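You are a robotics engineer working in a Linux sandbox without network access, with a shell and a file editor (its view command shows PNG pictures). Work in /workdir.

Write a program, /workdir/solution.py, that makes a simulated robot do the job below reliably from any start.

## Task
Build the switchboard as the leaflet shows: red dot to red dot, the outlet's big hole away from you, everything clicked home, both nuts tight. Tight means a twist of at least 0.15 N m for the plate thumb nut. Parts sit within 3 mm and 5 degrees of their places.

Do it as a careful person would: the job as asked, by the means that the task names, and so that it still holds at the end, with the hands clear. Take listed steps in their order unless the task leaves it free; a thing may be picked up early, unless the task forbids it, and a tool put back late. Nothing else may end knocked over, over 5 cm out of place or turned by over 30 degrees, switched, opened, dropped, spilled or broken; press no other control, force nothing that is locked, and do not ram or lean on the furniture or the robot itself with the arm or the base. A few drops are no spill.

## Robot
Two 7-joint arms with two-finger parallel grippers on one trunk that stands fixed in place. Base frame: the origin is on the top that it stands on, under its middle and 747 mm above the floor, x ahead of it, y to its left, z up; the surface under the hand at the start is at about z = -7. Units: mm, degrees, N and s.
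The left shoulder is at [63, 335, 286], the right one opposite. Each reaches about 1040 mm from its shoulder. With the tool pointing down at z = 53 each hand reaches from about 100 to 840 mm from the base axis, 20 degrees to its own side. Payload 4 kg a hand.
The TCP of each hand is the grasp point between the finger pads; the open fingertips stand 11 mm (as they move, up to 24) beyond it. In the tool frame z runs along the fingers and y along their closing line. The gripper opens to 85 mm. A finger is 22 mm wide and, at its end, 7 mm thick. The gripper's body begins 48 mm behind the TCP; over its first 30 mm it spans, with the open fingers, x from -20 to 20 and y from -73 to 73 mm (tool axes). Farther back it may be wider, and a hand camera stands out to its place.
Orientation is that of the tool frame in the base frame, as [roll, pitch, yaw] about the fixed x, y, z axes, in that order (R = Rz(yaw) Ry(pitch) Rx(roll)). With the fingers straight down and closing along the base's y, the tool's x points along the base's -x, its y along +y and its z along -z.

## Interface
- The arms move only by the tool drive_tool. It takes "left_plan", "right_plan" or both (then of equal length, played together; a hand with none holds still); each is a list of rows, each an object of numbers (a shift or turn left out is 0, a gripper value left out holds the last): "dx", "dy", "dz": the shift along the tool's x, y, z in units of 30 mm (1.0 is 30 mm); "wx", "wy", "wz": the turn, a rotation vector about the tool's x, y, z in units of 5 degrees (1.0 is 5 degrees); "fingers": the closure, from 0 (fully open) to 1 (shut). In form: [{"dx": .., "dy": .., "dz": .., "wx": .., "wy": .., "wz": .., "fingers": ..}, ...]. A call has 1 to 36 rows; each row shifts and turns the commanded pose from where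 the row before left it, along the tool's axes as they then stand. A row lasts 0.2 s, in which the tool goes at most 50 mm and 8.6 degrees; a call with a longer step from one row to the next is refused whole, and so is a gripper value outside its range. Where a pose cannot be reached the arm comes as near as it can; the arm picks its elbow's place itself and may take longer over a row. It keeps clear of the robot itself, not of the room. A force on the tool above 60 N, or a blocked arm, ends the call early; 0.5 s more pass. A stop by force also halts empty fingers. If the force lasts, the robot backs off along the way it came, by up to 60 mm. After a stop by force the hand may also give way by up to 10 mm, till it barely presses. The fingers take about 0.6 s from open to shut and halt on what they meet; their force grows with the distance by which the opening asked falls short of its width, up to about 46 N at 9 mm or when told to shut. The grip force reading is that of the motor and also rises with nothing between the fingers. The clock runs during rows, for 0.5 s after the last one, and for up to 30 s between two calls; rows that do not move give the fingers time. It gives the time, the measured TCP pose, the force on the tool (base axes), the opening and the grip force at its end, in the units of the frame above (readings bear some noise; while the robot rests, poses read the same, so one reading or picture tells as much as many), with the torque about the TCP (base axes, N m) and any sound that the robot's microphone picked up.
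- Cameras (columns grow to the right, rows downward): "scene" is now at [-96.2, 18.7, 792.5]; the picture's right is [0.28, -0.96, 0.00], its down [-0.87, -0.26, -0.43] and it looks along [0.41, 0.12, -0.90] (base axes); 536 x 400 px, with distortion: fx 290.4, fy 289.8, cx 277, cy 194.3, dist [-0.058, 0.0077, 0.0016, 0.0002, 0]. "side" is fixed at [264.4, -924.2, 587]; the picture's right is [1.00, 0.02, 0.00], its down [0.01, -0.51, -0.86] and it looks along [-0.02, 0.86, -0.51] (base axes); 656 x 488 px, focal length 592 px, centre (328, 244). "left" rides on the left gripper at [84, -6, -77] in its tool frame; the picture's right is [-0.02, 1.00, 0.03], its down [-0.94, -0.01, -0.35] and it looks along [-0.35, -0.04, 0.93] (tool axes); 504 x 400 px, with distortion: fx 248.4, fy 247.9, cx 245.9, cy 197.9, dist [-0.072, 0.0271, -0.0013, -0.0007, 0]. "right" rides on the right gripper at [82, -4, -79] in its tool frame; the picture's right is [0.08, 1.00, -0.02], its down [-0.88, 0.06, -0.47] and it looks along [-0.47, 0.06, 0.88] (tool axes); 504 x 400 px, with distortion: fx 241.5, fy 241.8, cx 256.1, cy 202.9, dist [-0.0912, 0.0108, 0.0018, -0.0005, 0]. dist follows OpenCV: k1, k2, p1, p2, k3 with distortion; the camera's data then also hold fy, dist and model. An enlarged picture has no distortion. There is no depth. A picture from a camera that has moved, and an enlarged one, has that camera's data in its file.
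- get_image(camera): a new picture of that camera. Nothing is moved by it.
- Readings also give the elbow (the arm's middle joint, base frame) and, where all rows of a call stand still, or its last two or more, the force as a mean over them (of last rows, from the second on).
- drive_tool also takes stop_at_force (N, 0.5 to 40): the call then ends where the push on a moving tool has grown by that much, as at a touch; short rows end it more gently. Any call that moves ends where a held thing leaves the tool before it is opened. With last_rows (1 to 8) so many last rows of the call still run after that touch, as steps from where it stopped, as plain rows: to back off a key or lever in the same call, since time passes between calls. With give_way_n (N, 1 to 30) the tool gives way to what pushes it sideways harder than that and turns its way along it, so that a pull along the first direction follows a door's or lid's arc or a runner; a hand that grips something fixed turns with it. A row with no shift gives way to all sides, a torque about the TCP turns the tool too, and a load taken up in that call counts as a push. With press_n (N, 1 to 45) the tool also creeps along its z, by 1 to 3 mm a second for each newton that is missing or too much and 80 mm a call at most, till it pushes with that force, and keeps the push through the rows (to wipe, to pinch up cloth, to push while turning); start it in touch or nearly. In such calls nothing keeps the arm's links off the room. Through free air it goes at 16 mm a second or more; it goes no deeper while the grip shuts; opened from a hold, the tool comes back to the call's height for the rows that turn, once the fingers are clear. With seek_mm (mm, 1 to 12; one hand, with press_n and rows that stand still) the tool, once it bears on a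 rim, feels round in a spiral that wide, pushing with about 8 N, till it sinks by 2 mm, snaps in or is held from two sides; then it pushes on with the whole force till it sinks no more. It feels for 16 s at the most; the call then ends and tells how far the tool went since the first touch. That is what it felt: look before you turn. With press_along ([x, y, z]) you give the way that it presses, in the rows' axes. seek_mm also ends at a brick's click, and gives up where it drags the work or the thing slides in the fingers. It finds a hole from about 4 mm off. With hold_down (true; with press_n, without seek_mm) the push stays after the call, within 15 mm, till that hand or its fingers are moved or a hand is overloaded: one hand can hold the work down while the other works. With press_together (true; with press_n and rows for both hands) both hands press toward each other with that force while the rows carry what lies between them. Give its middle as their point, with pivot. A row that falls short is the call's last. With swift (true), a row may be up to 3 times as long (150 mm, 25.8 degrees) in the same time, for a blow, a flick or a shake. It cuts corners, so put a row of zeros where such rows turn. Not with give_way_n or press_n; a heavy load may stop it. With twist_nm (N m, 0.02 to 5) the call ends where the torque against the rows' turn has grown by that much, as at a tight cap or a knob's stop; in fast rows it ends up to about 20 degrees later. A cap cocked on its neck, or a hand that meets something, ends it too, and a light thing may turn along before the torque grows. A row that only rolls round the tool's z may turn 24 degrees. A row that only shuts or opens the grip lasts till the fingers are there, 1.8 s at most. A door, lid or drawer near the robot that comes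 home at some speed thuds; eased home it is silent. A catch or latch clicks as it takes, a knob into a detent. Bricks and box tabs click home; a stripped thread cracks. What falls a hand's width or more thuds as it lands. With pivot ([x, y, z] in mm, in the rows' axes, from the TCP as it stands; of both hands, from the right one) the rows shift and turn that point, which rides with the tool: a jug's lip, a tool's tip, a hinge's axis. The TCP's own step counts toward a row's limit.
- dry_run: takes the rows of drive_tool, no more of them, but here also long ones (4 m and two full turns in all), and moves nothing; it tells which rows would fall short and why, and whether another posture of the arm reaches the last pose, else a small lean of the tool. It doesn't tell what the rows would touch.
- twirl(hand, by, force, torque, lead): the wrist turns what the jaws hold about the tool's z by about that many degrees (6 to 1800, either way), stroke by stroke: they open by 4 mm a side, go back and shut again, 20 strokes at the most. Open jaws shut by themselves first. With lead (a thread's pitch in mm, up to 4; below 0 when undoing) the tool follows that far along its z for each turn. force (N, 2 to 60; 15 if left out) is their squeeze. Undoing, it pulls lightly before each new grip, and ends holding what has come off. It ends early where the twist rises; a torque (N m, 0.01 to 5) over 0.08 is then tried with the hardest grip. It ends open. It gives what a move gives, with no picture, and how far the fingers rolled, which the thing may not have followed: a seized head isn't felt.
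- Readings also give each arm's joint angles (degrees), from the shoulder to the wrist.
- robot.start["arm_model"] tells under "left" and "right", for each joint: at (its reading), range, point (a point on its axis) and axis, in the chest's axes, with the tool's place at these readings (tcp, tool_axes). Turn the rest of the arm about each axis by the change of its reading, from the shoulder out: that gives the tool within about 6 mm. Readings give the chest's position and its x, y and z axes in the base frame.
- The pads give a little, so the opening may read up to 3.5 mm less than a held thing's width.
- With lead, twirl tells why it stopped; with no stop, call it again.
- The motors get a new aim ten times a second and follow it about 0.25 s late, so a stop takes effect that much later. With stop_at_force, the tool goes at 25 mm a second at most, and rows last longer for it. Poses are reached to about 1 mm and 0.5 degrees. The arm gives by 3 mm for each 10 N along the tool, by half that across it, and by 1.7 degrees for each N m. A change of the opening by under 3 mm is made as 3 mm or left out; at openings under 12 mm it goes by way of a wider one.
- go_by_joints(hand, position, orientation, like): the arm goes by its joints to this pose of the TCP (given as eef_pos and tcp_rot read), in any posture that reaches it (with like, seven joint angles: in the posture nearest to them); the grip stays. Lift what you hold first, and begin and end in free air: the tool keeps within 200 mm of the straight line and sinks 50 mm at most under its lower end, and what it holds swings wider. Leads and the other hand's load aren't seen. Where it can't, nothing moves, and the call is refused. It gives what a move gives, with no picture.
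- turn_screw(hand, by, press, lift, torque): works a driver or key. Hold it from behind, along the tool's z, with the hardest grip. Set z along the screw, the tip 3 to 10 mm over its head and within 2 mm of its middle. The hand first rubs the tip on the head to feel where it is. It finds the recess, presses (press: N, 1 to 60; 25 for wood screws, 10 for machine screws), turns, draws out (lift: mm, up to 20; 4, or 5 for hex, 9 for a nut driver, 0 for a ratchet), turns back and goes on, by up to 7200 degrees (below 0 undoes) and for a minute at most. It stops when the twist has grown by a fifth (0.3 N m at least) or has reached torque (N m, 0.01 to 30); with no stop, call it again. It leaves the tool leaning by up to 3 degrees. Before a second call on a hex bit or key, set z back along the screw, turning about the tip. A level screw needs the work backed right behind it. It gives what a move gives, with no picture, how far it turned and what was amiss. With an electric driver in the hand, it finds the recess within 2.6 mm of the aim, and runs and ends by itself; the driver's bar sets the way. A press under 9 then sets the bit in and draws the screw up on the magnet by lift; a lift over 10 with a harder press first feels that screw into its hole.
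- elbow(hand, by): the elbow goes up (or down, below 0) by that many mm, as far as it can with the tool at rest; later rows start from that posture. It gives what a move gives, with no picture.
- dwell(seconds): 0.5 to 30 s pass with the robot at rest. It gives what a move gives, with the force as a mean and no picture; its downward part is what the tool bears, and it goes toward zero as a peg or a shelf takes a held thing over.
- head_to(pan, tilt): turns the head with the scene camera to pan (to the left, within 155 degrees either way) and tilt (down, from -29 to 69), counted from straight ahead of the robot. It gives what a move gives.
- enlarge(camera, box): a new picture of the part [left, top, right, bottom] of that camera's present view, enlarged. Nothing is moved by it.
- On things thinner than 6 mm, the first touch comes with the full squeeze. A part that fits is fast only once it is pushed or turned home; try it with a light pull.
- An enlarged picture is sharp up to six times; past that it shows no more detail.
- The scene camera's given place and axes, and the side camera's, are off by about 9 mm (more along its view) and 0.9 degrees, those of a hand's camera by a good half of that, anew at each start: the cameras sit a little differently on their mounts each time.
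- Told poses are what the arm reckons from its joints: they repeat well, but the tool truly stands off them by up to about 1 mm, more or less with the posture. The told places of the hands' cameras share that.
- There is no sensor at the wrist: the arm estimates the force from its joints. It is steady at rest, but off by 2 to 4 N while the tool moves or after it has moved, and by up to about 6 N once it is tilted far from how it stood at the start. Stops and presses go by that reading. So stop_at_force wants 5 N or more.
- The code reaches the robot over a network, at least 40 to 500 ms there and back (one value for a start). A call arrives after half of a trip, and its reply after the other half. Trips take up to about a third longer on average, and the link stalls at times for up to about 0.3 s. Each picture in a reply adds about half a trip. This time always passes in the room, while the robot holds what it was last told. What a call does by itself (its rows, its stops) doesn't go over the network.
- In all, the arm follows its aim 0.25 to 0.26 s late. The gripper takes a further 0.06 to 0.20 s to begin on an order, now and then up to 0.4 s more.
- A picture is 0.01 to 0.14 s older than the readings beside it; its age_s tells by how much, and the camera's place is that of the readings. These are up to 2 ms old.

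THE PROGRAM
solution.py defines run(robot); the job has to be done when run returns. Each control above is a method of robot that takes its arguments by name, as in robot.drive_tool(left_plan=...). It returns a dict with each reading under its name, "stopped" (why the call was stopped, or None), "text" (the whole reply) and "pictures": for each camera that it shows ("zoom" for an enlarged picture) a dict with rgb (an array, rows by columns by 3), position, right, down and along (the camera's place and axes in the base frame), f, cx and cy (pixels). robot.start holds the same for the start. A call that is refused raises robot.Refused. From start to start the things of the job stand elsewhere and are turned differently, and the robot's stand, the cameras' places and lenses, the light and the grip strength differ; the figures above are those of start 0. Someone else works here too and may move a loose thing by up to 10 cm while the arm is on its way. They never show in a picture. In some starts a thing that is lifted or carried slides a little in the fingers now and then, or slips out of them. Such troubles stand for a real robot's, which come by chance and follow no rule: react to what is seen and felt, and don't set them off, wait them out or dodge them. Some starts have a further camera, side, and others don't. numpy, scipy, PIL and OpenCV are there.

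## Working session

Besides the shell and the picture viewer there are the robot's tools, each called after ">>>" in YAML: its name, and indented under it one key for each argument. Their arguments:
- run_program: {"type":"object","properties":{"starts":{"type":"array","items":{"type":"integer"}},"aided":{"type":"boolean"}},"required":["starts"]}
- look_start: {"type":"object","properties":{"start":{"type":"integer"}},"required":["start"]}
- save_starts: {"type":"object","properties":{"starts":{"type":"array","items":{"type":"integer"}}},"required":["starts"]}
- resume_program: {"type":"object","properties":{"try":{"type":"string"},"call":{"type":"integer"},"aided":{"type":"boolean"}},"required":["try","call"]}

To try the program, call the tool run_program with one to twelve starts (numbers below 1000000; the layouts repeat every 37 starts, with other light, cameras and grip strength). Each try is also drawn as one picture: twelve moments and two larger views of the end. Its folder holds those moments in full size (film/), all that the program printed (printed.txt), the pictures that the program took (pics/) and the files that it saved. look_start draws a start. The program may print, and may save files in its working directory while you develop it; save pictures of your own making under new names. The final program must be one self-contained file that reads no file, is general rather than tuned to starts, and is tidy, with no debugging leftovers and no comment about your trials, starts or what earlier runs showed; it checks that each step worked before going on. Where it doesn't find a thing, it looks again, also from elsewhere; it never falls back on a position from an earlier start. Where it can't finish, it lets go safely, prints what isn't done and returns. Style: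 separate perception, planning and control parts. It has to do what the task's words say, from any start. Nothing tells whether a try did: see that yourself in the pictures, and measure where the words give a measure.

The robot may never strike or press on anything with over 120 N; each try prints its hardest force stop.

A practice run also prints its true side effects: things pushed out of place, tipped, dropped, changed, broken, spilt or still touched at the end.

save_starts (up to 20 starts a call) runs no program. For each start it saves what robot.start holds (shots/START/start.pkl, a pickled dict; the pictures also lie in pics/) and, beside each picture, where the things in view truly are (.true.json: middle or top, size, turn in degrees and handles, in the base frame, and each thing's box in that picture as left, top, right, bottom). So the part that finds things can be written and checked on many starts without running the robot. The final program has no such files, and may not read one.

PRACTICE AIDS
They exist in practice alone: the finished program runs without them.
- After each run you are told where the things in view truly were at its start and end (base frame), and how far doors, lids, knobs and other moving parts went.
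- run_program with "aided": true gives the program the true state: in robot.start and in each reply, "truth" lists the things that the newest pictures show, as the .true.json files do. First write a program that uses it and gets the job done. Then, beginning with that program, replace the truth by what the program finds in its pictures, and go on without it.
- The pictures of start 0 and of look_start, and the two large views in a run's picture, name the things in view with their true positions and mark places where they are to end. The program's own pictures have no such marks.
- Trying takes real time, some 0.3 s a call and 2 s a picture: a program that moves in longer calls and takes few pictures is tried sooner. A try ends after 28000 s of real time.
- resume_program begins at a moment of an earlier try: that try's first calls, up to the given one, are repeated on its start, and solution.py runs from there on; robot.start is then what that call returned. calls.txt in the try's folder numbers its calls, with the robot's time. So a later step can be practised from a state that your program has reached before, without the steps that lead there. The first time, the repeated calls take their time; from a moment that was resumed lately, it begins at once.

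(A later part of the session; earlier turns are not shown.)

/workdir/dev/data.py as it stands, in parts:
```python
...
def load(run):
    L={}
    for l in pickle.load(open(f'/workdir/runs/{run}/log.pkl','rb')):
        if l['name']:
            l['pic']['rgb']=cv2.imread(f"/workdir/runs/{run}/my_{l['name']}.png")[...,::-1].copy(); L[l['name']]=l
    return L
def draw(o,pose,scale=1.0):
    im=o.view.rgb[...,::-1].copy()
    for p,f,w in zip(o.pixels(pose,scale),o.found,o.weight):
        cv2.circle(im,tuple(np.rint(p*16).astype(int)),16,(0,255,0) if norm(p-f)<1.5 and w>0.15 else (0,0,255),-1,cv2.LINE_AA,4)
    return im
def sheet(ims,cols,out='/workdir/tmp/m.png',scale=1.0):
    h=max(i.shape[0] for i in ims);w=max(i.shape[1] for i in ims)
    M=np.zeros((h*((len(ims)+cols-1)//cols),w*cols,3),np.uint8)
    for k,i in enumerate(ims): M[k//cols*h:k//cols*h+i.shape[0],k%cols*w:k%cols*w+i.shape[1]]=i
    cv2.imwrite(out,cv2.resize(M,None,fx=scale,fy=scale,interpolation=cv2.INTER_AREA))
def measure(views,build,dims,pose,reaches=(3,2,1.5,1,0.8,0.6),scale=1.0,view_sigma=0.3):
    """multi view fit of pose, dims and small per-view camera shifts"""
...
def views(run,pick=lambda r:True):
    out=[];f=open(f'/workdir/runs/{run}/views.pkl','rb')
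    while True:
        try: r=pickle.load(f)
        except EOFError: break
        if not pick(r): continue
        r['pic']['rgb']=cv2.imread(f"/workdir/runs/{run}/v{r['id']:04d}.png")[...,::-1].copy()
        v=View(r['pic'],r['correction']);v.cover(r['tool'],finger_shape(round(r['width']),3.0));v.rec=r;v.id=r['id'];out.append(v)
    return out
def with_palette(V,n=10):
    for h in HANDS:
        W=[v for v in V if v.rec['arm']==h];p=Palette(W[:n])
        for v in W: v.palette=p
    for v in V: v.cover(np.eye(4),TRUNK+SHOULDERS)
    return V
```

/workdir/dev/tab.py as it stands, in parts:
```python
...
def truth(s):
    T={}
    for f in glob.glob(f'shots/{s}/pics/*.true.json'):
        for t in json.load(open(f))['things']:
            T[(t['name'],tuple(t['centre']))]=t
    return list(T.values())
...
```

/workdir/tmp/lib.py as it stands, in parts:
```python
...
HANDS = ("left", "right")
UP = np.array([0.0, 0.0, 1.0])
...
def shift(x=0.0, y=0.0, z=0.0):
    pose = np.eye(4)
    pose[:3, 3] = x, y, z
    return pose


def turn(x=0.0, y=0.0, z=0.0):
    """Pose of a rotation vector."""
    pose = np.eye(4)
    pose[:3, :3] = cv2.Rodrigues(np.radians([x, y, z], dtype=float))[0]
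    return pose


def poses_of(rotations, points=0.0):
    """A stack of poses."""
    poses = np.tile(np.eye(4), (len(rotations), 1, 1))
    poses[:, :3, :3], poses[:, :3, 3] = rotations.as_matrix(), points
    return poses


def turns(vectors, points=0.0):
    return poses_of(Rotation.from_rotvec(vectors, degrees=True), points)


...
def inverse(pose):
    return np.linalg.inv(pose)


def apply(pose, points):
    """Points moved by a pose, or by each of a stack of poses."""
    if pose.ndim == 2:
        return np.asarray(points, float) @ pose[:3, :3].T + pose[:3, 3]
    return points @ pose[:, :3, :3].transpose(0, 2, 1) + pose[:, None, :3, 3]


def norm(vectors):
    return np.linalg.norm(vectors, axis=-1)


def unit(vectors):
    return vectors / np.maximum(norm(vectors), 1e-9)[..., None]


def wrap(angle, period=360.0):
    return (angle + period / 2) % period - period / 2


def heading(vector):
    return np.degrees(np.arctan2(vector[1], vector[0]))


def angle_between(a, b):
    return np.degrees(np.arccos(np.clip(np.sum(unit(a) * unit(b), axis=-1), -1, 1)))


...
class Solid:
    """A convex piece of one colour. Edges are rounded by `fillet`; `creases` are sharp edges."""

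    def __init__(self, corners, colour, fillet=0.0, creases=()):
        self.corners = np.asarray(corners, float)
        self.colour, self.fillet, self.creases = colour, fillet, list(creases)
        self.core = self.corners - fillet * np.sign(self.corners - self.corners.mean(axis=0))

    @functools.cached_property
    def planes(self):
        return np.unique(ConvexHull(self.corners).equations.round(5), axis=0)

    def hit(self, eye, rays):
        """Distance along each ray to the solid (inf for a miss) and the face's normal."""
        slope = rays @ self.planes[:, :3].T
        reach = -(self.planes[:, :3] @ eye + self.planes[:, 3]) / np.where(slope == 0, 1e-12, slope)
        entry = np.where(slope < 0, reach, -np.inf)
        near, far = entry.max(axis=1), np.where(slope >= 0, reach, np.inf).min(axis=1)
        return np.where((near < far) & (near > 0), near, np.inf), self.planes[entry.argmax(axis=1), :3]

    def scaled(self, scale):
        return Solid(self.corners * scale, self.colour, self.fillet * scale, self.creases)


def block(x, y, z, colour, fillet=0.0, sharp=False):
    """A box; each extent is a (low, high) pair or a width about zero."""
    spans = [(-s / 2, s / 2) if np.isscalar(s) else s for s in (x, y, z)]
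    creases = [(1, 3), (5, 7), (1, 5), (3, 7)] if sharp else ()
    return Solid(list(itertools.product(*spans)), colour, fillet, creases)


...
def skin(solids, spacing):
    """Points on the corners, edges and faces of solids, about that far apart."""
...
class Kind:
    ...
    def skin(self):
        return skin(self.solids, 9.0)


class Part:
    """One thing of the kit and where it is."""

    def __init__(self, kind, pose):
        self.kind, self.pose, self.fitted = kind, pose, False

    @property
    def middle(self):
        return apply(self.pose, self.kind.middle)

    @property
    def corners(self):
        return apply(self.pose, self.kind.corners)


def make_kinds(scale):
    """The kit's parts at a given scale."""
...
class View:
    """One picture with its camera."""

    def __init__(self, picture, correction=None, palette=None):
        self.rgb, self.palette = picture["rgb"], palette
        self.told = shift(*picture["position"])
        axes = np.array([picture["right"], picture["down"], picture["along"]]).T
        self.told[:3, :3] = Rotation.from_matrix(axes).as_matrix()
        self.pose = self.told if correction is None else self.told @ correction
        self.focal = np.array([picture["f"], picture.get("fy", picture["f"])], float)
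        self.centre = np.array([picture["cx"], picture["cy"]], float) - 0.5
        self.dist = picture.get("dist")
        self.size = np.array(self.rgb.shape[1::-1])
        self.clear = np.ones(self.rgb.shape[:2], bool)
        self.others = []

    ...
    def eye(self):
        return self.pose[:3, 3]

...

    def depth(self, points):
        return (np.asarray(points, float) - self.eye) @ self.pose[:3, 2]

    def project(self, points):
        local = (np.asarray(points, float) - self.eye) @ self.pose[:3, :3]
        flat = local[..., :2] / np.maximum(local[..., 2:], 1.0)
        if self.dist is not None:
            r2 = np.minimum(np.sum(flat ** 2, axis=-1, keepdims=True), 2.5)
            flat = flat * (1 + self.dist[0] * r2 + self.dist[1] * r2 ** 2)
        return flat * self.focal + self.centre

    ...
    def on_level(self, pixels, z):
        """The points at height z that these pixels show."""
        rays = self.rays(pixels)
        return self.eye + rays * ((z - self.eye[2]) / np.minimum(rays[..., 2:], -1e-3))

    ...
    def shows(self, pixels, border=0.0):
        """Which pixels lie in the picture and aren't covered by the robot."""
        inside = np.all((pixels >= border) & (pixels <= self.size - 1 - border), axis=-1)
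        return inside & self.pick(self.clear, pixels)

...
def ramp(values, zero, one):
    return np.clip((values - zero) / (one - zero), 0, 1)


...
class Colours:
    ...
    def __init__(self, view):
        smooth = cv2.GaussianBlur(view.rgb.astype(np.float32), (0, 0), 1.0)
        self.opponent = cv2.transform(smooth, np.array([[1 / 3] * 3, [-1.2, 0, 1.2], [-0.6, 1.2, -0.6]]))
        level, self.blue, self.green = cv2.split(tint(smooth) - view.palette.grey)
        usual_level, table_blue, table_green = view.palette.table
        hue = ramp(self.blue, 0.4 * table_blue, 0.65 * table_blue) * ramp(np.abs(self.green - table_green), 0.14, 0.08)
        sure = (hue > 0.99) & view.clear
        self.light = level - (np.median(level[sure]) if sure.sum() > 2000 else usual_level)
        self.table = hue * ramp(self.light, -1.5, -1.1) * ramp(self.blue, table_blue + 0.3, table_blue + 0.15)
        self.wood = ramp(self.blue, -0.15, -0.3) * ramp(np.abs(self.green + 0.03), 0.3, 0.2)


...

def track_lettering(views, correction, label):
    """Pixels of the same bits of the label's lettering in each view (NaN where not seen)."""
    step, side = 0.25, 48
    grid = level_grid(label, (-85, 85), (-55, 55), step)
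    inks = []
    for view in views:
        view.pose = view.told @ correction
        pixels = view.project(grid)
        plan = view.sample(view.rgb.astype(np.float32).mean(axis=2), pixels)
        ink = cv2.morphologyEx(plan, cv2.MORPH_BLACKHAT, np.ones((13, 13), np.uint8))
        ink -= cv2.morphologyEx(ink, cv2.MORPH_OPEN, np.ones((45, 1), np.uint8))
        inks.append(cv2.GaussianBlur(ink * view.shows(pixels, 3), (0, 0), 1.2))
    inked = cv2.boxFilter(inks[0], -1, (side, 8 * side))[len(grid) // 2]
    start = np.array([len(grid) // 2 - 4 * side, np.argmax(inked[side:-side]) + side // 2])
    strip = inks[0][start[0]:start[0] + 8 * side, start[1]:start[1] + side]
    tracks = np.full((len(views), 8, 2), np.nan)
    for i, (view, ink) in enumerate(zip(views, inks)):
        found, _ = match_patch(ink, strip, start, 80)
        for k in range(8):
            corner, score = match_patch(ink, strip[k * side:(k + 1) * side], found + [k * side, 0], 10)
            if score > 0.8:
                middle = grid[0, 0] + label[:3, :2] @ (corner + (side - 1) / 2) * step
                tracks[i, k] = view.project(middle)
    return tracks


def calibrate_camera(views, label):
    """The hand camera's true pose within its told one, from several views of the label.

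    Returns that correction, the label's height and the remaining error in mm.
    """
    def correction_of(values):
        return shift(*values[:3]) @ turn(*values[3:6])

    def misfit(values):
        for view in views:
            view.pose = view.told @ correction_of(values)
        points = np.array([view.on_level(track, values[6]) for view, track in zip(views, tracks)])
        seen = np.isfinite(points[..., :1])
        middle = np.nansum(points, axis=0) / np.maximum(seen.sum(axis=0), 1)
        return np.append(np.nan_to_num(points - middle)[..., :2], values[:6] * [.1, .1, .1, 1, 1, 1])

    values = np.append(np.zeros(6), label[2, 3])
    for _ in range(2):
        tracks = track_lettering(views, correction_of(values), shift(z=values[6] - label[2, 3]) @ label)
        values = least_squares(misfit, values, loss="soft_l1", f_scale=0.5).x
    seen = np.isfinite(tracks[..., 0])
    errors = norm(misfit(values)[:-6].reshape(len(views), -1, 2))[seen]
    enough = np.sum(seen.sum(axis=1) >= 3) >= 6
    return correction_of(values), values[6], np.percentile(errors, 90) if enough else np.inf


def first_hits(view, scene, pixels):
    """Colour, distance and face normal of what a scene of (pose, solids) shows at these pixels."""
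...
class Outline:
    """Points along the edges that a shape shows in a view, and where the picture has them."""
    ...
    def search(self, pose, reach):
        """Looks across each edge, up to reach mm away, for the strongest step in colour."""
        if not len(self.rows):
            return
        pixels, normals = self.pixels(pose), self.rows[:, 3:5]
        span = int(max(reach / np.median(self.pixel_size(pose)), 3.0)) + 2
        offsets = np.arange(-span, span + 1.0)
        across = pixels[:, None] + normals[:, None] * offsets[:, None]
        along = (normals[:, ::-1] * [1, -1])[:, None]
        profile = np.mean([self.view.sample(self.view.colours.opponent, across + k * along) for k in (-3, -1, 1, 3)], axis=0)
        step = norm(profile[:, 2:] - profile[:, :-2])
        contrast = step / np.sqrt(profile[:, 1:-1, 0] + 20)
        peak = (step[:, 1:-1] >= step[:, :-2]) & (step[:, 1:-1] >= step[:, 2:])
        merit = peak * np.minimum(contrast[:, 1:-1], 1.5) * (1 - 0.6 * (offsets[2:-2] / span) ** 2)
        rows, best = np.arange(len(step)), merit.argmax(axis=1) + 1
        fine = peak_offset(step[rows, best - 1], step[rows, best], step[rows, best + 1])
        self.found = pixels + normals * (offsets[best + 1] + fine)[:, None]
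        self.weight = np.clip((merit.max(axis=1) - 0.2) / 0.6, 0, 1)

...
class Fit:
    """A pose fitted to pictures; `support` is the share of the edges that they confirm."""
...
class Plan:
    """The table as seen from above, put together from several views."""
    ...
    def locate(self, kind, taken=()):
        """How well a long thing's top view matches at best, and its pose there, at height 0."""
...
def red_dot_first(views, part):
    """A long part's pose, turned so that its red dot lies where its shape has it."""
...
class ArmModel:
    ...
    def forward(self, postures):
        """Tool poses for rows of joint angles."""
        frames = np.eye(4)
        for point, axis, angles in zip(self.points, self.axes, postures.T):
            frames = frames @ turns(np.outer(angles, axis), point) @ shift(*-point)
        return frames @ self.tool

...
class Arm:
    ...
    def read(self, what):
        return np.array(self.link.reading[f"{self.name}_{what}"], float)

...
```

```bash
cd /workdir
python3 - <<'E'
p='src/d_calib.py';s=open(p).read()
s=s.replace('def track_lettering(views, correction, label):','def track_lettering(views, label):').replace('''        view.pose = view.told @ correction
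        pixels = view.project(grid)''','''        pixels = view.project(grid)''')
s=s[:s.index('def calibrate_camera')]+'''class Calibration:
    """How an arm's camera mount and the zeros of its joints differ from what is told."""

    SPREAD = np.array([5.0] * 3 + [0.5] * 3 + [0.1] * 7)

    def __init__(self, model, values=np.zeros(13)):
        self.model, self.zeros = model, values[6:13]
        self.mount = shift(*values[:3]) @ turn(*values[3:6])

    def bias(self, postures):
        """The moves that take the tool from its told poses to its true ones."""
        return self.model.forward(postures + self.zeros) @ inverse(self.model.forward(postures))

    def correct(self, views):
        for view, bias in zip(views, self.bias(np.array([view.joints for view in views]))):
            view.pose = bias @ view.told @ self.mount


def calibrate(model, views, label):
    """A calibration from views of the label, with the label's height and the remaining error in mm."""
    def misfit(values):
        Calibration(model, values).correct(views)
        points = np.array([view.on_level(track, values[13]) for view, track in zip(views, tracks)])
        middle = np.nansum(points, axis=0) / np.maximum(seen.sum(axis=0), 1)[:, None]
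        return np.append(np.nan_to_num(points - middle)[..., :2], 0.25 * values[:13] / Calibration.SPREAD)

    values = np.append(np.zeros(13), label[2, 3])
    for _ in range(2):
        Calibration(model, values).correct(views)
        tracks = track_lettering(views, shift(z=values[13] - label[2, 3]) @ label)
        seen = np.isfinite(tracks[..., 0])
        values = least_squares(misfit, values, loss="soft_l1", f_scale=0.4, x_scale=[*Calibration.SPREAD, 5]).x
    errors = norm(misfit(values)[:-13].reshape(len(views), -1, 2))[seen]
    enough = np.sum(seen.sum(axis=1) >= 3) >= 9
    return Calibration(model, values), values[13], np.percentile(errors, 85) if enough else np.inf
'''
open(p,'w').write(s)

p='src/c_view.py';s=open(p).read()
s=s.replace('''    def __init__(self, picture, correction=None, palette=None):
        self.rgb, self.palette = picture["rgb"], palette''','''    def __init__(self, picture, joints=None, palette=None):
        self.rgb, self.joints, self.palette = picture["rgb"], joints, palette''')
s=s.replace("self.pose = self.told if correction is None else self.told @ correction","self.pose = self.told")
s=s.replace('"""One picture with its camera."""','"""One picture with its camera. `others` are the known things about, as (pose, solids)."""')
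s=s.replace('''    def depth(self, points):''','''    @functools.cached_property
    def opponent(self):
        """The picture as brightness and two colour differences."""
        smooth = cv2.GaussianBlur(self.rgb.astype(np.float32), (0, 0), 1.0)
        return cv2.transform(smooth, np.array([[1 / 3] * 3, [-1.2, 0, 1.2], [-0.6, 1.2, -0.6]]))

    def depth(self, points):''')
s=s.replace('''        self.opponent = cv2.transform(smooth, np.array([[1 / 3] * 3, [-1.2, 0, 1.2], [-0.6, 1.2, -0.6]]))
''','')
open(p,'w').write(s)
p='src/e_fit.py';s=open(p).read()
s=s.replace('self.view.colours.opponent','self.view.opponent');open(p,'w').write(s)

p='src/b_solid.py';s=open(p).read()
s=s.replace('''        return skin(self.solids, 9.0)
''','''        return skin(self.solids, 9.0)

    @functools.cached_property
    def specks(self):
        """Points strewn evenly over the outside: places, normals times area, and colours."""
        faces = [(solid.corners[corners], plane[:3], solid.colour) for solid in self.solids
                 for hull in [ConvexHull(solid.corners)] for corners, plane in zip(hull.simplices, hull.equations)]
        triangles, normals, colours = map(np.array, zip(*faces))
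        sides = triangles[:, 1:] - triangles[:, :1]
        areas = np.cumsum(norm(np.cross(sides[:, 0], sides[:, 1])) / 2)
        count = 3000 if self.long else 800
        draws = np.outer(np.arange(1, count + 1), [0.8191725, 0.6710436, 0.5497005]) % 1
        face = np.searchsorted(areas, draws[:, 0] * areas[-1])
        shares = np.where(draws[:, 1:].sum(axis=1, keepdims=True) > 1, 1 - draws[:, 1:], draws[:, 1:])
        points = triangles[face, 0] + np.einsum("ni,nij->nj", shares, sides[face])
        outside = np.all([np.any((points + 0.04 * normals[face]) @ solid.planes[:, :3].T + solid.planes[:, 3] > 0, 1)
                          for solid in self.solids], axis=0)
        return points[outside], normals[face][outside] * areas[-1] / count, colours[face][outside]
''')
open(p,'w').write(s)

p='dev/data.py';s=open(p).read()
s=s.replace("v=View(r['pic'],r['correction']);","v=View(r['pic'],r.get('joints'));v.pose=r['pose'] if 'pose' in r else v.told@r['correction'];")
open(p,'w').write(s)
E
cat > src/g_recognise.py <<'E'


# Logarithmic ranges: brightness against the table's on an upright and on a level face, blueness, greenness.
LOOKS = {
    "white": ((0.0, 3.0), (0.45, 3.0), (-0.2, 0.15), (-0.08, 0.08)),
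    "dark": ((-4.0, -0.7), (-4.0, -0.35), (-0.2, 0.25), (-0.12, 0.12)),
    "hole": ((-4.0, -0.6), (-4.0, -0.6), (-1.0, 1.0), (-1.0, 1.0)),
    "pocket": ((-4.0, -0.3), (-4.0, -0.3), (-2.0, 0.2), (-0.2, 1.0)),
    "steel": ((-1.0, 0.5), (-0.4, 0.9), (-0.15, 0.15), (-0.08, 0.08)),
    "grey": ((-1.6, 0.0), (-0.5, 0.7), (-0.12, 0.15), (-0.08, 0.08)),
    "cream": ((-0.7, 1.5), (0.0, 3.0), (-0.4, 0.05), (-0.06, 0.15)),
    "green": ((-2.0, 2.0), (-1.0, 2.0), (-0.3, 0.9), (0.2, 2.0)),
    "blue": ((-2.0, 2.0), (-1.0, 2.0), (0.7, 3.0), (-0.6, 0.1)),
    "red": ((-2.0, 2.0), (-1.0, 2.0), (-3.0, -0.5), (-2.0, -0.2)),
    "wood": ((-3.0, 1.0), (-2.0, 1.0), (-1.8, -0.25), (-0.25, 0.2)),
    "brass": ((-2.0, 2.0), (-1.0, 2.0), (-3.0, -0.3), (-0.1, 1.0)),
    "print": ((-4.0, 3.0), (-4.0, 3.0), (-3.0, 3.0), (-3.0, 3.0)),
}
COLOURS = np.array(sorted([*LOOKS, "table"]))


class Evidence:
    """How much better each colour would explain each bit of a view than the known things do."""

    STRIDE = 3

    def __init__(self, view):
        self.view = view
        coarse = np.s_[::self.STRIDE, ::self.STRIDE]
        colours = view.colours
        light, blue, green, table = (a[coarse].ravel() for a in (colours.light, colours.blue, colours.green, colours.table))
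        self.shape = view.clear[coarse].shape
        self.pixels = np.indices(self.shape)[::-1].reshape(2, -1).T * float(self.STRIDE)

        def within(values, limits, soft):
            return ramp(values, limits[0] - soft, limits[0]) * ramp(values, limits[1] + soft, limits[1])

        def match(colour):
            if colour == "table":
                return [np.maximum(table, colours.wood[coarse].ravel() / 2)] * 2
            upright, level, blues, greens = LOOKS[colour]
            hue = within(blue, blues, 0.1) * within(green, greens, 0.08)
            return [hue * within(light, upright, 0.3), hue * within(light, level, 0.3)]

        matches = np.array([match(colour) for colour in COLOURS])
        colour, self.distance, normal = first_hits(view, view.others, self.pixels)
        known = matches[COLOURS.searchsorted(colour), :, np.arange(len(colour))].max(axis=1)
        self.gains = (matches - np.maximum(known, 0.15)) * view.clear[coarse].ravel()

    def oddness(self, kinds):
        """A picture of how much each bit looks like a part of these kinds that isn't known yet."""
        colours = {solid.colour for kind in kinds for solid in kind.solids[:2]} - {"hole"}
        odd = self.gains[COLOURS.searchsorted(list(colours))].max(axis=(0, 1)).reshape(self.shape)
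        return np.kron(odd.clip(0), np.ones((self.STRIDE,) * 2, np.float32))[:self.view.size[1], :self.view.size[0]]

    def rough_scores(self, kind, poses, share):
        """The area that a part would explain at each pose, from a share of its specks."""
        points, normals, colours = (values[:int(share * len(values))] for values in kind.specks)
        local = inverse(self.view.pose) @ poses
        seen = apply(local, points)
        cells = np.rint((seen[..., :2] / seen[..., 2:] * self.view.focal + self.view.centre) / self.STRIDE)
        inside = np.all((cells >= 0) & (cells < self.shape[::-1]), axis=-1)
        index = np.where(inside, cells @ [1, self.shape[1]], 0).astype(int)
        distance = np.sqrt(np.einsum("npi,npi->np", seen, seen))
        eyes = -np.einsum("ni,nij->nj", local[:, :3, 3], local[:, :3, :3])
        area = np.maximum(eyes @ normals.T - np.sum(points * normals, axis=1), 0) / distance
        level = poses[:, 2, :3] @ unit(normals).T > 0.75
        gain = self.gains[COLOURS.searchsorted(colours), level.astype(int), index]
        return np.sum(gain * area * (inside & (distance < self.distance[index] + 2)), axis=1) / share

    def score(self, kind, pose):
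        """The area that a part at a pose explains, and the area that it shows."""
        colour, distance, normal = first_hits(self.view, [(pose, kind.solids)], self.pixels)
        shown = np.flatnonzero((distance < self.distance + 2) & self.view.shows(self.pixels))
        area = (self.STRIDE * self.view.depth(pose[:3, 3]) / self.view.focal[0]) ** 2
        gain = self.gains[COLOURS.searchsorted(colour[shown]), (normal[shown, 2] > 0.75).astype(int), shown]
        return np.array([gain.sum(), len(shown)]) * area


class Sighting:
    """A guess at a part, and how well the views bear it out."""

    def __init__(self, evidence, kind, fit):
        self.kind, self.pose, self.support = kind, fit.pose, fit.support
        self.score, area = sum(each.score(kind, fit.pose) for each in evidence)
        self.match = self.score / max(area, 100.0)
        self.merit = self.score * (1 + self.support)

    @property
    def sure(self):
        return self.match > 0.4 and self.support > 0.65

    @property
    def likely(self):
        return self.match > 0.25 and self.support > 0.45


def climb(evidence, kind, seeds, spread, keep):
    """Improves the best of some poses by chance steps; gives scores and poses, the best first.

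    spread: size of the first steps along the room's axes and about the axes of the seeds' heading.
    """
    def scores_of(poses, share):
        return sum(np.concatenate([each.rough_scores(kind, poses[k:k + 200], share) for k in range(0, len(poses), 200)])
                   for each in evidence)

    chance = np.random.default_rng(0)
    axes = turn(z=heading(seeds[0, :3, 0]))[:3, :3]
    poses = seeds[np.argsort(-scores_of(seeds, 0.2))[:keep]]
    for size in np.geomspace(1, 0.15, 9):
        tries = max(24, 120 // len(poses))
        steps = chance.normal(size=(len(poses), tries, 6)) * spread * size
        steps[:, 0] = 0
        steps = steps.reshape(-1, 6)
        moved = np.repeat(poses @ shift(*kind.middle), tries, axis=0)
        moved[:, :3, :3] = turns(steps[:, 3:] @ axes.T)[:, :3, :3] @ moved[:, :3, :3]
        moved[:, :3, 3] += steps[:, :3]
        moved = moved @ shift(*-kind.middle)
        scores = scores_of(moved, 0.35 if size > 0.4 else 1.0).reshape(-1, tries)
        best = np.arange(len(poses)) * tries + scores.argmax(axis=1)
        best = best[np.argsort(-scores.max(axis=1))[:max(3, int(0.75 * len(poses)))]]
        poses = moved[best]
    return scores.ravel()[best], poses


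def resting_poses(kind, point):
    """A part lying on each of its faces, turned every way, about a point of its support."""
    faces = [np.eye(4), turn(x=90), turn(x=180)] + ([turn(y=90), turn(y=-90), turn(x=-90)] if kind.turns else [])
    places = turns([(0, 0, yaw) for yaw in range(0, 360, 20) for _ in range(5)],
                   point + np.tile([(0, 0, 0), (6, 0, 0), (-6, 0, 0), (0, 6, 0), (0, -6, 0)], (18, 1)))
    lying = [face @ shift(*-kind.middle) for face in faces]
    return np.vstack([places @ shift(z=-apply(pose, kind.corners)[:, 2].min()) @ pose for pose in lying])


def look_alikes(kind):
    """Turns that leave a part looking much the same."""
    if kind.turns is None:
        changes = [np.eye(4), turn(x=180)]
    elif kind.name == "carrier":
        changes = [np.eye(4), turn(y=180)]
    else:
        changes = [turn(z=angle) for angle in range(0, 360, 90 if kind.size[0] > kind.size[1] else 180)]
    return [shift(*kind.middle) @ change @ shift(*-kind.middle) for change in changes]


def recognise(views, kinds, point, anyhow=False):
    """The likeliest small part on a point: lying flat, or else leaning anyhow."""
    evidence = [Evidence(view) for view in views]
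    guesses = []
    for kind in kinds:
        found = [climb(evidence, kind, resting_poses(kind, point), (3.5, 3.5, 0.5, 0, 0, 10), 10)]
        if anyhow:
            places = point + np.random.default_rng(0).uniform((-9, -9, -5), (9, 9, 30), (3000, 3))
            seeds = poses_of(Rotation.random(3000, 0), places) @ shift(*-kind.middle)
            found.append(climb(evidence, kind, seeds, (3, 3, 3, 12, 12, 12), 60))
        guesses += [(scores[0], kind, poses[0]) for scores, poses in found]
    guesses.sort(key=lambda guess: -guess[0])

    def sighting(kind, pose):
        frame = shift(*apply(pose, kind.middle))
        return Sighting(evidence, kind, Fit(views, kind.solids, pose, (3, 3, 1, 4, 4, 6), (2.5, 1.2, 0.8), frame))

    best = max((sighting(kind, pose) for score, kind, pose in guesses[:5]
                if score >= guesses[0][0] - 0.25 * abs(guesses[0][0])), key=lambda each: each.merit)
    return max((sighting(best.kind, best.pose @ change) for change in look_alikes(best.kind)),
               key=lambda each: each.merit)


def measure_long_part(views, part):
    """Where the grid or the plate lies, given its rough place; it may lean on its rest."""
    evidence = [Evidence(view) for view in views]
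    seeds = np.array([shift(z=z) @ part.pose @ shift(y=y) @ turn(x=roll)
                      for z in (-5, 0, 5) for y in (-4, 0, 4) for roll in (-11, 0, 11)])
    pose = climb(evidence, part.kind, seeds, (2, 2, 2, 4, 0.7, 0.7), 4)[1][0]
    fit = Fit(views, part.kind.solids, pose, (3, 3, 3, 5, 1, 1), (2.5, 1.2, 0.8), pose)
    return Sighting(evidence, part.kind, fit)
E
cat > dev/t16.py <<'E'
from data import *
from tab import truth
NAME={'fuse module':'fuse','indicator module':'indicator','outlet module':'outlet','switch module':'switch','bell push module':'bell push','fan regulator module':'regulator','fuse carrier':'carrier','regulator cap':'cap','plate thumb nut':'nut','module grid':'grid','face plate':'plate'}
def setup(s):
    V=views(f'017_start{s}')
    for h in HANDS:
        W=[v for v in V if v.rec['arm']==h];C=W[-1].rec['correction']
        if s==3 and h=='right': C=shift(.7,4.9,2.7)@turn(-.2,.4,.4)
        for v in W: v.pose=v.told@C
    with_palette(V,9);T=truth(s)
    E=[v for v in V if 'ends_box' in v.rec['tag']];z=E[0].rec['args'][0][2]-26
    P=Plan([v for v in V if 'sweep' in v.rec['tag']],z-46);K=make_kinds(1.0)
    a,b=E[0].rec['args'][0],E[-1].rec['args'][0];B=shift(*((a+b)/2-[0,0,26]))@turn(z=heading(a-b))
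    return V,T,E,P,B
if __name__=='__main__':
  for s in map(int,sys.argv[1:]):
    V,T,E,P,B=setup(s);k=[t for t in T if t['name']=='module grid'][0]['size'][0]/369;K=make_kinds(k)
    lev=np.median([t['foot_top_z'][0] for t in T]);G={}
    for v in V:
        if v.rec['tag'][2:4]==['inspect','run']: G.setdefault(tuple(v.rec['args'][0]),[]).append(v)
    ims=[];R=[];print('start',s,k)
    for p,W in G.items():
        t0=time.time();r=recognise(W[:2],[x for x in K.values() if not x.long],np.array([*p[:2],lev]));m=apply(r.pose,r.kind.middle)
        t=min(T,key=lambda t:norm(m-t['centre']));ok=norm(m-t['centre'])<20
        print(f"{r.kind.name:10s} {NAME[t['name']] if ok else '-':10s} m {r.match:.2f} s {r.support:.2f} {time.time()-t0:.1f}s",(m-t['centre']).round(1) if ok else '',round(angle_between(r.pose[:3,2],UP)))
        if ok: R.append((r.kind.name,r.pose,[v.id for v in W]))
        for v in W[:2]:
            o=Outline(v,r.pose,r.kind.solids);o.search(r.pose,0.8);ims.append(draw(o,r.pose)[30:-30,80:-80])
        for v in W: v.__dict__.pop('colours',0);v.__dict__.pop('opponent',0)
    sheet(ims,8,scale=0.65);pickle.dump(R,open(f'tmp/rec{s}.pkl','wb'))
E
export OMP_NUM_THREADS=1 OPENBLAS_NUM_THREADS=1; cat src/[a-z]_*.py > tmp/lib.py; python3 dev/t16.py 2
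```

```text
start 2 1.021680216802168
fuse       fuse       m 0.76 s 0.91 0.7s [ 0.5 -0.5  0.3] 90
carrier    carrier    m 0.73 s 0.75 0.6s [ 1.  -0.3  0.3] 86
switch     switch     m 0.56 s 0.94 0.7s [ 0.4 -0.   0.3] 90
bell push  bell push  m 0.59 s 0.84 0.7s [ 0.8 -0.4  0.2] 90
regulator  regulator  m 0.71 s 0.99 0.8s [ 0.9  0.2 -0.5] 0
regulator  -          m 0.31 s 0.27 0.7s  98
nut        -          m 0.76 s 0.25 0.7s  91
switch     -          m -0.28 s 0.01 0.7s  90
regulator  -          m 0.70 s 0.11 0.7s  91
switch     -          m -0.16 s 0.03 0.7s  0
switch     switch     m 0.61 s 0.95 0.8s [0.3 0.  0.4] 90
outlet     outlet     m 0.79 s 1.00 0.9s [ 1.2  0.2 -0. ] 1
indicator  switch     m 0.73 s 0.91 0.7s [ 0.7 -0.4  0.3] 90
nut        -          m -0.05 s 0.06 0.7s  0
switch     switch     m 0.58 s 0.87 0.8s [ 0.6 -0.2  0.1] 90
switch     switch     m 0.71 s 0.89 0.8s [ 0.9 -0.3  0.1] 91
indicator  indicator  m 0.68 s 0.97 0.8s [ 0.4 -0.5 -0.1] 90
```

View /workdir/tmp/m.png

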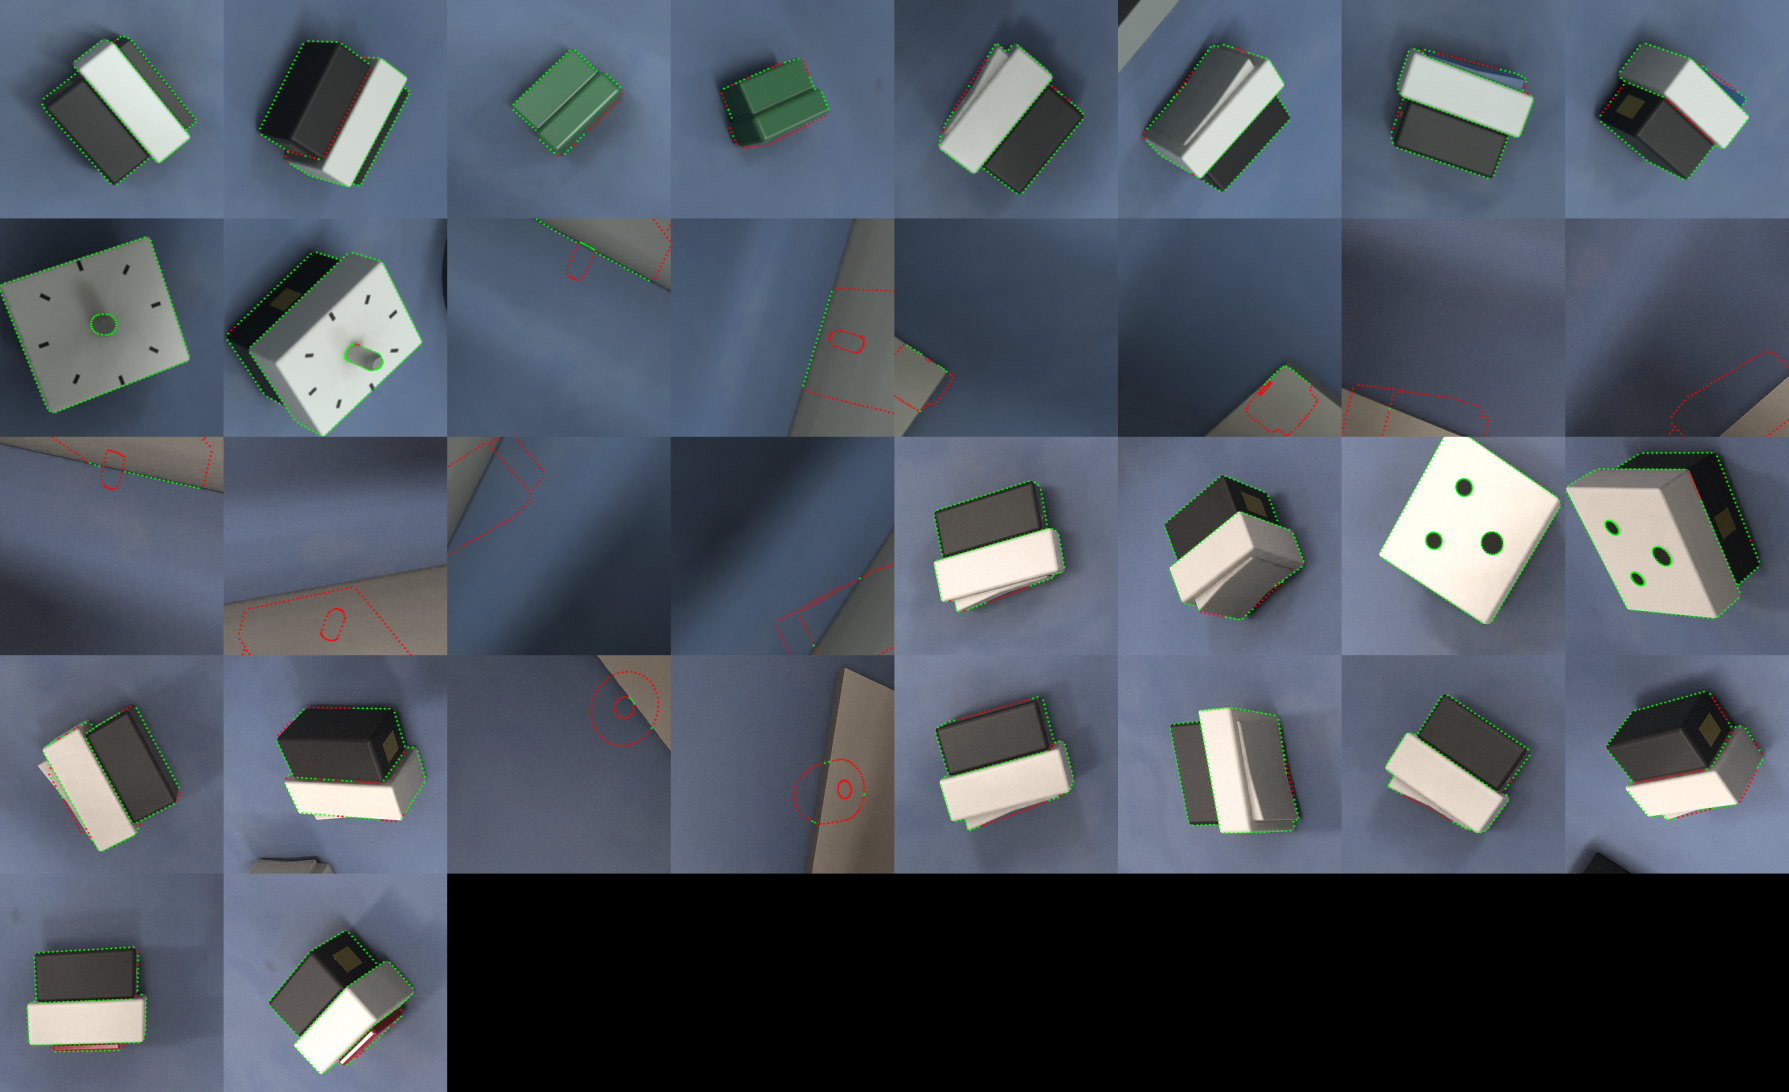

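```bash
cd /workdir && python3 - <<'E'
p='src/g_recognise.py';s=open(p).read()
s=s.replace('''    return max((sighting(best.kind, best.pose @ change) for change in look_alikes(best.kind)),
               key=lambda each: each.merit)
''','''    family = [kind for kind in kinds if np.array_equal(kind.grip_size, best.kind.grip_size)]
    return sighting(*max(((kind, best.pose @ change) for kind in family for change in look_alikes(best.kind)),
                         key=lambda guess: sum(each.score(*guess)[0] for each in evidence)))
''')
open(p,'w').write(s)
E
export OMP_NUM_THREADS=1 OPENBLAS_NUM_THREADS=1; cat src/[a-z]_*.py > tmp/lib.py; (python3 dev/t16.py 2 3 8 > tmp/a.txt & python3 dev/t16.py 9 14 0 4 > tmp/b.txt; wait); cat tmp/a.txt tmp/b.txt | awk '{a=substr($0,1,10);b=substr($0,12,10)} a!=b && !/ - / || /start/ || /^nut +nut/ || /^cap/|| /^carrier/ || / s 0\.[4567]/'
cat > dev/t17.py <<'E'
from t16 import *
ST={};DIM={}
def mod(face):
    return lambda hw,hl,hh,bw,bl,bh,**k:[block(bw,bl,(-bh,0),'dark',.8),block(hw,hl,(0,hh),'white',.8),face(hh,**k)]
base=dict(hw=23.1,hl=40.3,hh=14.1,bw=19.2,bl=34.1,bh=16.1)
def rock(c): return mod(lambda H,w,y0,y1,z0,z1:Solid([(x,y,H+z) for x in (-w/2,w/2) for y,z in ((y0,-1),(y1+.5,-1),(y1,z1),(y0,z0))],c)),dict(base,w=17.5,y0=-16.2,y1=16,z0=0,z1=4.5)
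M={'switch':rock('white'),'bell push':rock('blue'),'indicator':(mod(lambda H,w,l,h:block(w,l,(H-2,H+h),'red',.8)),dict(base,w=15,l=26,h=3)),
'carrier':(lambda hw,hl,hh,bw,bl,bh:[block(hw,hl,(0,hh),'green',1.2),block(bw,bl,(-bh,0),'green',0.6)],dict(hw=15.2,hl=31,hh=10,bw=12,bl=28.2,bh=12.1))}
for s in (2,3,8,9,14,0,4):
    V,T,E,P,B=setup(s);k=[t for t in T if t['name']=='module grid'][0]['size'][0]/369;K=make_kinds(k);V={v.id:v for v in V}
    t=time.time();F=Fit(E,make_kinds(1.0)['box'].solids,B,(20,10,3,0,0,3),(16,10,6,3,1.5,0.8),B,0.08)
    print(s,'box',F.pose[:3,3],round(F.scale,4),round(k,4),round(F.support,2),'level',round(F.pose[2,3]-46.4*F.scale,1),np.median([t['foot_top_z'][0] for t in T]),round(time.time()-t,1))
    R=pickle.load(open(f'tmp/rec{s}.pkl','rb'))+[('box',F.pose,[v.id for v in E])]
    L=[v for v in V.values() if 'ends_long' in v.rec['tag']];known=[Part(K['box'],F.pose)]
    for n,W in (('grid',L[:4]),('plate',L[4:])):
        sc,G=P.locate(K[n],known);p=Part(K[n],shift(z=P.level+6)@G);t=time.time()
        for v in W: v.others=[(F.pose,K['box'].solids)]
        r=measure_long_part(W,p);p.pose=r.pose
        if n=='grid': p.pose=red_dot_first(W,p)
        tt=[t for t in T if NAME[t['name']]==n][0]
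        print('  ',n,round(sc,2),f'm {r.match:.2f} s {r.support:.2f}',p.middle-tt['centre'],round(wrap(heading(p.pose[:3,0])-tt['yaw']),1),round(angle_between(p.pose[:3,2],UP),1),tt['tilt'],round(time.time()-t,1))
        R.append((n,p.pose,[v.id for v in W]))
    for n,pose,ids in R:
        W=[V[i] for i in ids]
        for v in W:
            v.others=[];e=Evidence(v);c,d,nr=first_hits(v,[(pose,K[n].solids)],e.pixels);lab=(COLOURS.searchsorted(c)*2+(nr[:,2]>.75)).reshape(e.shape)
            for l in np.unique(lab):
                m=ndimage.binary_erosion(lab==l)&v.clear[::3,::3]
                if m.sum()>8: ST.setdefault((COLOURS[l//2],l%2),[]).append(np.array([np.percentile(a[::3,::3][m],np.arange(5,100,10)) for a in (v.colours.light,v.colours.blue,v.colours.green,v.colours.table)]).T)
        if n in M and len(DIM.get(n,[]))<7: DIM.setdefault(n,[]).append(list(measure(W,*M[n],pose,(1.5,1,.6),k,0.4)[1].values()))
        for v in W: v.__dict__.pop('colours',0);v.__dict__.pop('opponent',0)
for n,d in DIM.items(): print(n,dict(zip(M[n][1],np.median(d,0).round(2).tolist())),np.std(d,0))
for k,a in sorted(ST.items()): print(k[0],k[1],len(a),*np.percentile(np.vstack(a),[2,15,50,85,98],axis=0).T[:3],np.vstack(a)[:,3].mean().round(2))
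E
python3 dev/t17.py
```

```text
start 2 1.021680216802168
carrier    carrier    m 0.73 s 0.75 0.6s [ 1.  -0.3  0.3] 86
fuse       switch     m 0.55 s 0.73 0.7s [ 0.6 -0.1  0.1] 90
start 3 1.051490514905149
nut        nut        m 0.52 s 0.86 0.7s [0.8 1.7 2.1] 2
cap        cap        m 0.59 s 0.61 0.7s [ 0.1  0.9 -0.2] 178
nut        nut        m 0.45 s 0.78 0.7s [-0.3  0.8  0.7] 1
switch     switch     m 0.58 s 0.78 0.8s [-1.9  0.1  0. ] 88
carrier    carrier    m 0.69 s 0.75 0.7s [-0.7  0.5  1.3] 90
switch     switch     m 0.64 s 0.73 0.8s [-0.3 -1.3 -0.5] 86
fuse       switch     m 0.55 s 0.75 0.8s [-0.1 -0.2 -0.5] 89
start 8 1.070460704607046
cap        -          m 0.79 s 0.19 0.8s  90
cap        cap        m 0.64 s 0.87 0.7s [ 0.7  0.5 -1.6] 1
carrier    carrier    m 0.79 s 0.95 0.7s [ 1.1  0.1 -0. ] 84
nut        nut        m 0.35 s 0.57 0.7s [-0.4 -0.3  0.9] 2
nut        nut        m 0.39 s 0.66 0.7s [ 0.  -0.2 -0.2] 2
start 9 0.940379403794038
nut        nut        m 0.50 s 0.81 0.6s [-1.3 -0.5  0. ] 1
carrier    carrier    m 0.72 s 0.97 0.6s [-0.7 -0.9 -0.9] 84
fuse       switch     m 0.55 s 0.82 0.7s [ 0.1 -1.5 -0.9] 91
switch     switch     m 0.70 s 0.78 0.7s [-0.   0.2 -0.9] 90
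indicator  bell push  m 0.66 s 0.81 0.7s [-0.7  0.8 -0.7] 91
cap        cap        m 0.77 s 0.96 0.7s [-0.1 -0.  -0.5] 1
start 14 1.002710027100271
nut        nut        m 0.44 s 0.41 0.7s [-0.5  1.4  2.9] 89
carrier    carrier    m 0.75 s 0.96 0.6s [-0.6  0.6 -0.1] 84
nut        nut        m 0.25 s 0.46 0.7s [ 1.  -0.3  3.9] 90
switch     switch     m 0.69 s 0.77 0.7s [-0.4 -0.5  0.9] 89
fuse       switch     m 0.55 s 0.58 0.8s [ 0.6 -0.7 -0.1] 87
cap        cap        m 0.59 s 0.95 0.7s [ 1.1 -0.8 -1.4] 2
outlet     -          m 0.23 s 0.65 0.7s  90
regulator  -          m 0.60 s 0.58 0.8s  90
bell push  bell push  m 0.66 s 0.77 0.7s [0.6 0.6 0.1] 90
start 0 1.0
start 4 1.037940379403794
cap        cap        m 0.67 s 0.99 0.7s [-1.   0.5 -0.8] 2
2 box [296.56 264.84  38.57] 1.0221 1.0217 0.96 level -8.9 -8.0 0.2
   grid 0.55 m 0.80 s 0.94 [ 0.24 -0.27  0.12] -0.2 1.6 2 0.7
   plate 0.41 m 0.48 s 0.96 [ 0.29 -0.46 -0.32] -179.7 1.3 1 0.7
3 box [289.8  168.12  42.92] 1.0519 1.0515 0.91 level -5.9 -5.0 0.2
   grid 0.52 m 0.82 s 0.96 [0.08 0.34 0.09] 0.2 0.2 0 0.7
   plate 0.3 m 0.43 s 0.66 [-0.23  1.47  3.78] -179.5 2.0 1 0.7
8 box [ 338.23 -227.97   40.22] 1.0705 1.0705 0.96 level -9.5 -9.0 0.2
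   grid 0.55 m 0.73 s 0.86 [ 0.01  0.3  -0.36] -0.0 0.2 0 0.7
   plate 0.43 m 0.47 s 0.91 [ 0.11 -0.66 -0.92] -179.8 0.2 0 0.7
9 box [282.59  85.44  35.88] 0.9408 0.9404 0.91 level -7.8 -7.0 0.2
   grid 0.5 m 0.84 s 0.93 [-0.4  -0.27 -0.61] -0.4 0.1 0 0.7
   plate 0.52 m 0.46 s 0.82 [-0.99 -1.18 -1.03] 179.9 0.2 0 0.7
14 box [234.42 -20.29  42.96] 0.9996 1.0027 0.96 level -3.4 -3.0 0.2
   grid 0.66 m 0.75 s 0.75 [ 0.65 -0.2  -0.91] -0.2 0.2 0 0.7
   plate 0.5 m 0.48 s 0.93 [-1.02 -0.18 -0.46] 179.8 11.3 11 0.7
0 box [282.79  62.22  38.8 ] 0.9989 1.0 0.9 level -7.5 -7.0 0.2
   grid 0.48 m 0.83 s 0.93 [ 0.03 -0.32  0.23] 0.3 0.1 0 0.7
   plate 0.47 m 0.47 s 0.91 [ 0.17  0.57 -0.51] -0.4 11.0 11 0.6
4 box [ 322.25 -209.4    43.45] 1.0341 1.0379 0.95 level -4.5 -4.0 0.2
   grid 0.6 m 0.72 s 0.84 [-0.32 -0.42  0.17] -0.0 12.9 13 0.7
   plate 0.49 m 0.48 s 0.93 [-0.76 -0.05 -0.98] -179.6 10.2 11 0.7
carrier {'hw': 14.55, 'hl': 30.86, 'hh': 9.53, 'bw': 11.98, 'bl': 28.0, 'bh': 12.35} [0.57 0.18 0.22 0.51 0.11 0.25]
bell push {'hw': 22.76, 'hl': 40.36, 'hh': 14.07, 'bw': 19.06, 'bl': 34.1, 'bh': 16.02, 'w': 17.45, 'y0': -16.07, 'y1': 15.94, 'z0': -0.64, 'z1': 4.38} [0.16 0.09 0.08 0.3  0.17 0.02 0.25 0.03 0.05 0.62 0.06]
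switch {'hw': 23.09, 'hl': 40.29, 'hh': 14.08, 'bw': 19.34, 'bl': 33.98, 'bh': 16.02, 'w': 17.67, 'y0': -16.09, 'y1': 15.87, 'z0': -0.81, 'z1': 4.42} [0.88 0.25 0.11 1.03 0.2  0.34 0.8  0.04 0.12 0.16 0.09]
indicator {'hw': 22.94, 'hl': 40.24, 'hh': 14.11, 'bw': 19.02, 'bl': 33.92, 'bh': 16.05, 'w': 16.06, 'l': 23.92, 'h': 3.02} [0.2  0.09 0.16 0.28 0.17 0.08 0.94 0.77 0.46]
blue 0 8 [-1.44 -1.14 -0.96 -0.47 -0.43] [0.48 0.66 1.02 1.15 1.27] [-0.16 -0.14  0.01  0.1   0.14] 0.02
blue 1 13 [-0.89 -0.46 -0.23  0.04  0.17] [0.27 0.5  0.71 1.14 1.29] [-0.16 -0.14 -0.02  0.06  0.15] 0.11
brass 0 14 [-0.85 -0.67 -0.45 -0.06  0.31] [-1.41 -1.31 -1.02 -0.75 -0.65] [0.11 0.14 0.3  0.44 0.51] 0.0
cream 0 27 [-0.6  -0.36 -0.12  0.15  0.34] [-0.36 -0.32 -0.25 -0.21 -0.19] [-0.01  0.03  0.05  0.08  0.12] 0.0
cream 1 28 [-0.07  0.16  0.38  0.57  0.68] [-0.19 -0.17 -0.15 -0.12 -0.07] [-0.02  0.02  0.04  0.06  0.07] 0.0
dark 0 141 [-1.9  -1.64 -1.3  -0.7  -0.32] [-0.58  0.    0.17  0.26  0.33] [-0.05 -0.03  0.    0.04  0.21] 0.22
dark 1 157 [-1.   -0.85 -0.67 -0.43 -0.23] [-0.08 -0.05 -0.03 -0.01  0.03] [-0.02 -0.01  0.    0.01  0.02] 0.0
green 0 12 [-1.17 -1.06 -0.9  -0.61 -0.42] [0.24 0.29 0.35 0.44 0.53] [0.11 0.17 0.3  0.42 0.64] 0.03
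green 1 15 [-0.49 -0.34 -0.19 -0.1   0.1 ] [0.05 0.09 0.12 0.19 0.3 ] [0.22 0.3  0.4  0.51 0.66] 0.0
grey 0 24 [-1.55 -1.2  -0.94 -0.75 -0.49] [-0.14 -0.01  0.08  0.16  0.2 ] [-0.03 -0.02 -0.01  0.01  0.02] 0.14
grey 1 28 [-0.18 -0.03  0.08  0.2   0.33] [-0.03 -0.01  0.    0.01  0.02] [-0.    0.    0.01  0.01  0.02] 0.0
hole 0 2 [-0.41 -0.34 -0.19 -0.02  0.38] [-0.05 -0.01  0.09  0.2   0.25] [-0.02 -0.01 -0.    0.02  0.02] 0.37
hole 1 69 [-2.61 -2.   -1.37 -0.79 -0.42] [-1.18 -0.44  0.07  0.21  0.38] [-0.24 -0.08 -0.01  0.02  0.08] 0.18
pocket 0 7 [-2.26 -1.55 -0.53 -0.46 -0.37] [-0.86 -0.11  0.02  0.09  0.09] [-0.02 -0.01  0.    0.02  0.21] 0.0
print 1 19 [-0.66 -0.17  0.33  0.5   0.64] [-0.47 -0.13 -0.12 -0.08  0.11] [-0.1   0.01  0.03  0.05  0.17] 0.0
red 0 7 [-1.47 -1.24 -0.9  -0.23 -0.18] [-0.87 -0.75 -0.4   0.06  1.07] [-0.69 -0.59 -0.42 -0.11  0.05] 0.0
red 1 32 [-0.84 -0.59 -0.37 -0.11  0.33] [-1.95 -1.44 -1.08 -0.57  0.81] [-0.91 -0.64 -0.43 -0.09  0.  ] 0.03
steel 0 35 [-0.8  -0.53 -0.17  0.15  0.49] [-0.1  -0.08 -0.02  0.25  0.34] [-0.02  0.    0.01  0.02  0.03] 0.35
steel 1 30 [-0.65 -0.13  0.18  0.45  0.65] [-0.08 -0.07 -0.05 -0.03  0.22] [-0.01  0.    0.01  0.02  0.03] 0.03
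table 0 292 [-0.64 -0.16 -0.    0.08  0.21] [-0.41  0.21  0.28  0.33  0.37] [-0.06 -0.04 -0.03  0.03  0.05] 0.93
white 0 142 [-0.86 -0.42 -0.13  0.11  0.42] [-0.13 -0.02  0.03  0.08  0.15] [-0.02 -0.01  0.    0.01  0.02] 0.03
white 1 157 [0.38 0.49 0.62 0.71 0.81] [-0.16 -0.09 -0.06 -0.01  0.06] [-0.02 -0.01  0.01  0.01  0.02] 0.0
wood 0 28 [-1.52 -1.33 -1.11 -0.87 -0.53] [-0.82 -0.55 -0.29 -0.13  0.02] [-0.17 -0.12 -0.08 -0.03  0.04] 0.0
wood 1 56 [-0.76 -0.55 -0.34 -0.08  0.12] [-0.93 -0.72 -0.51 -0.34 -0.23] [-0.15 -0.07 -0.03  0.05  0.1 ] 0.0
```

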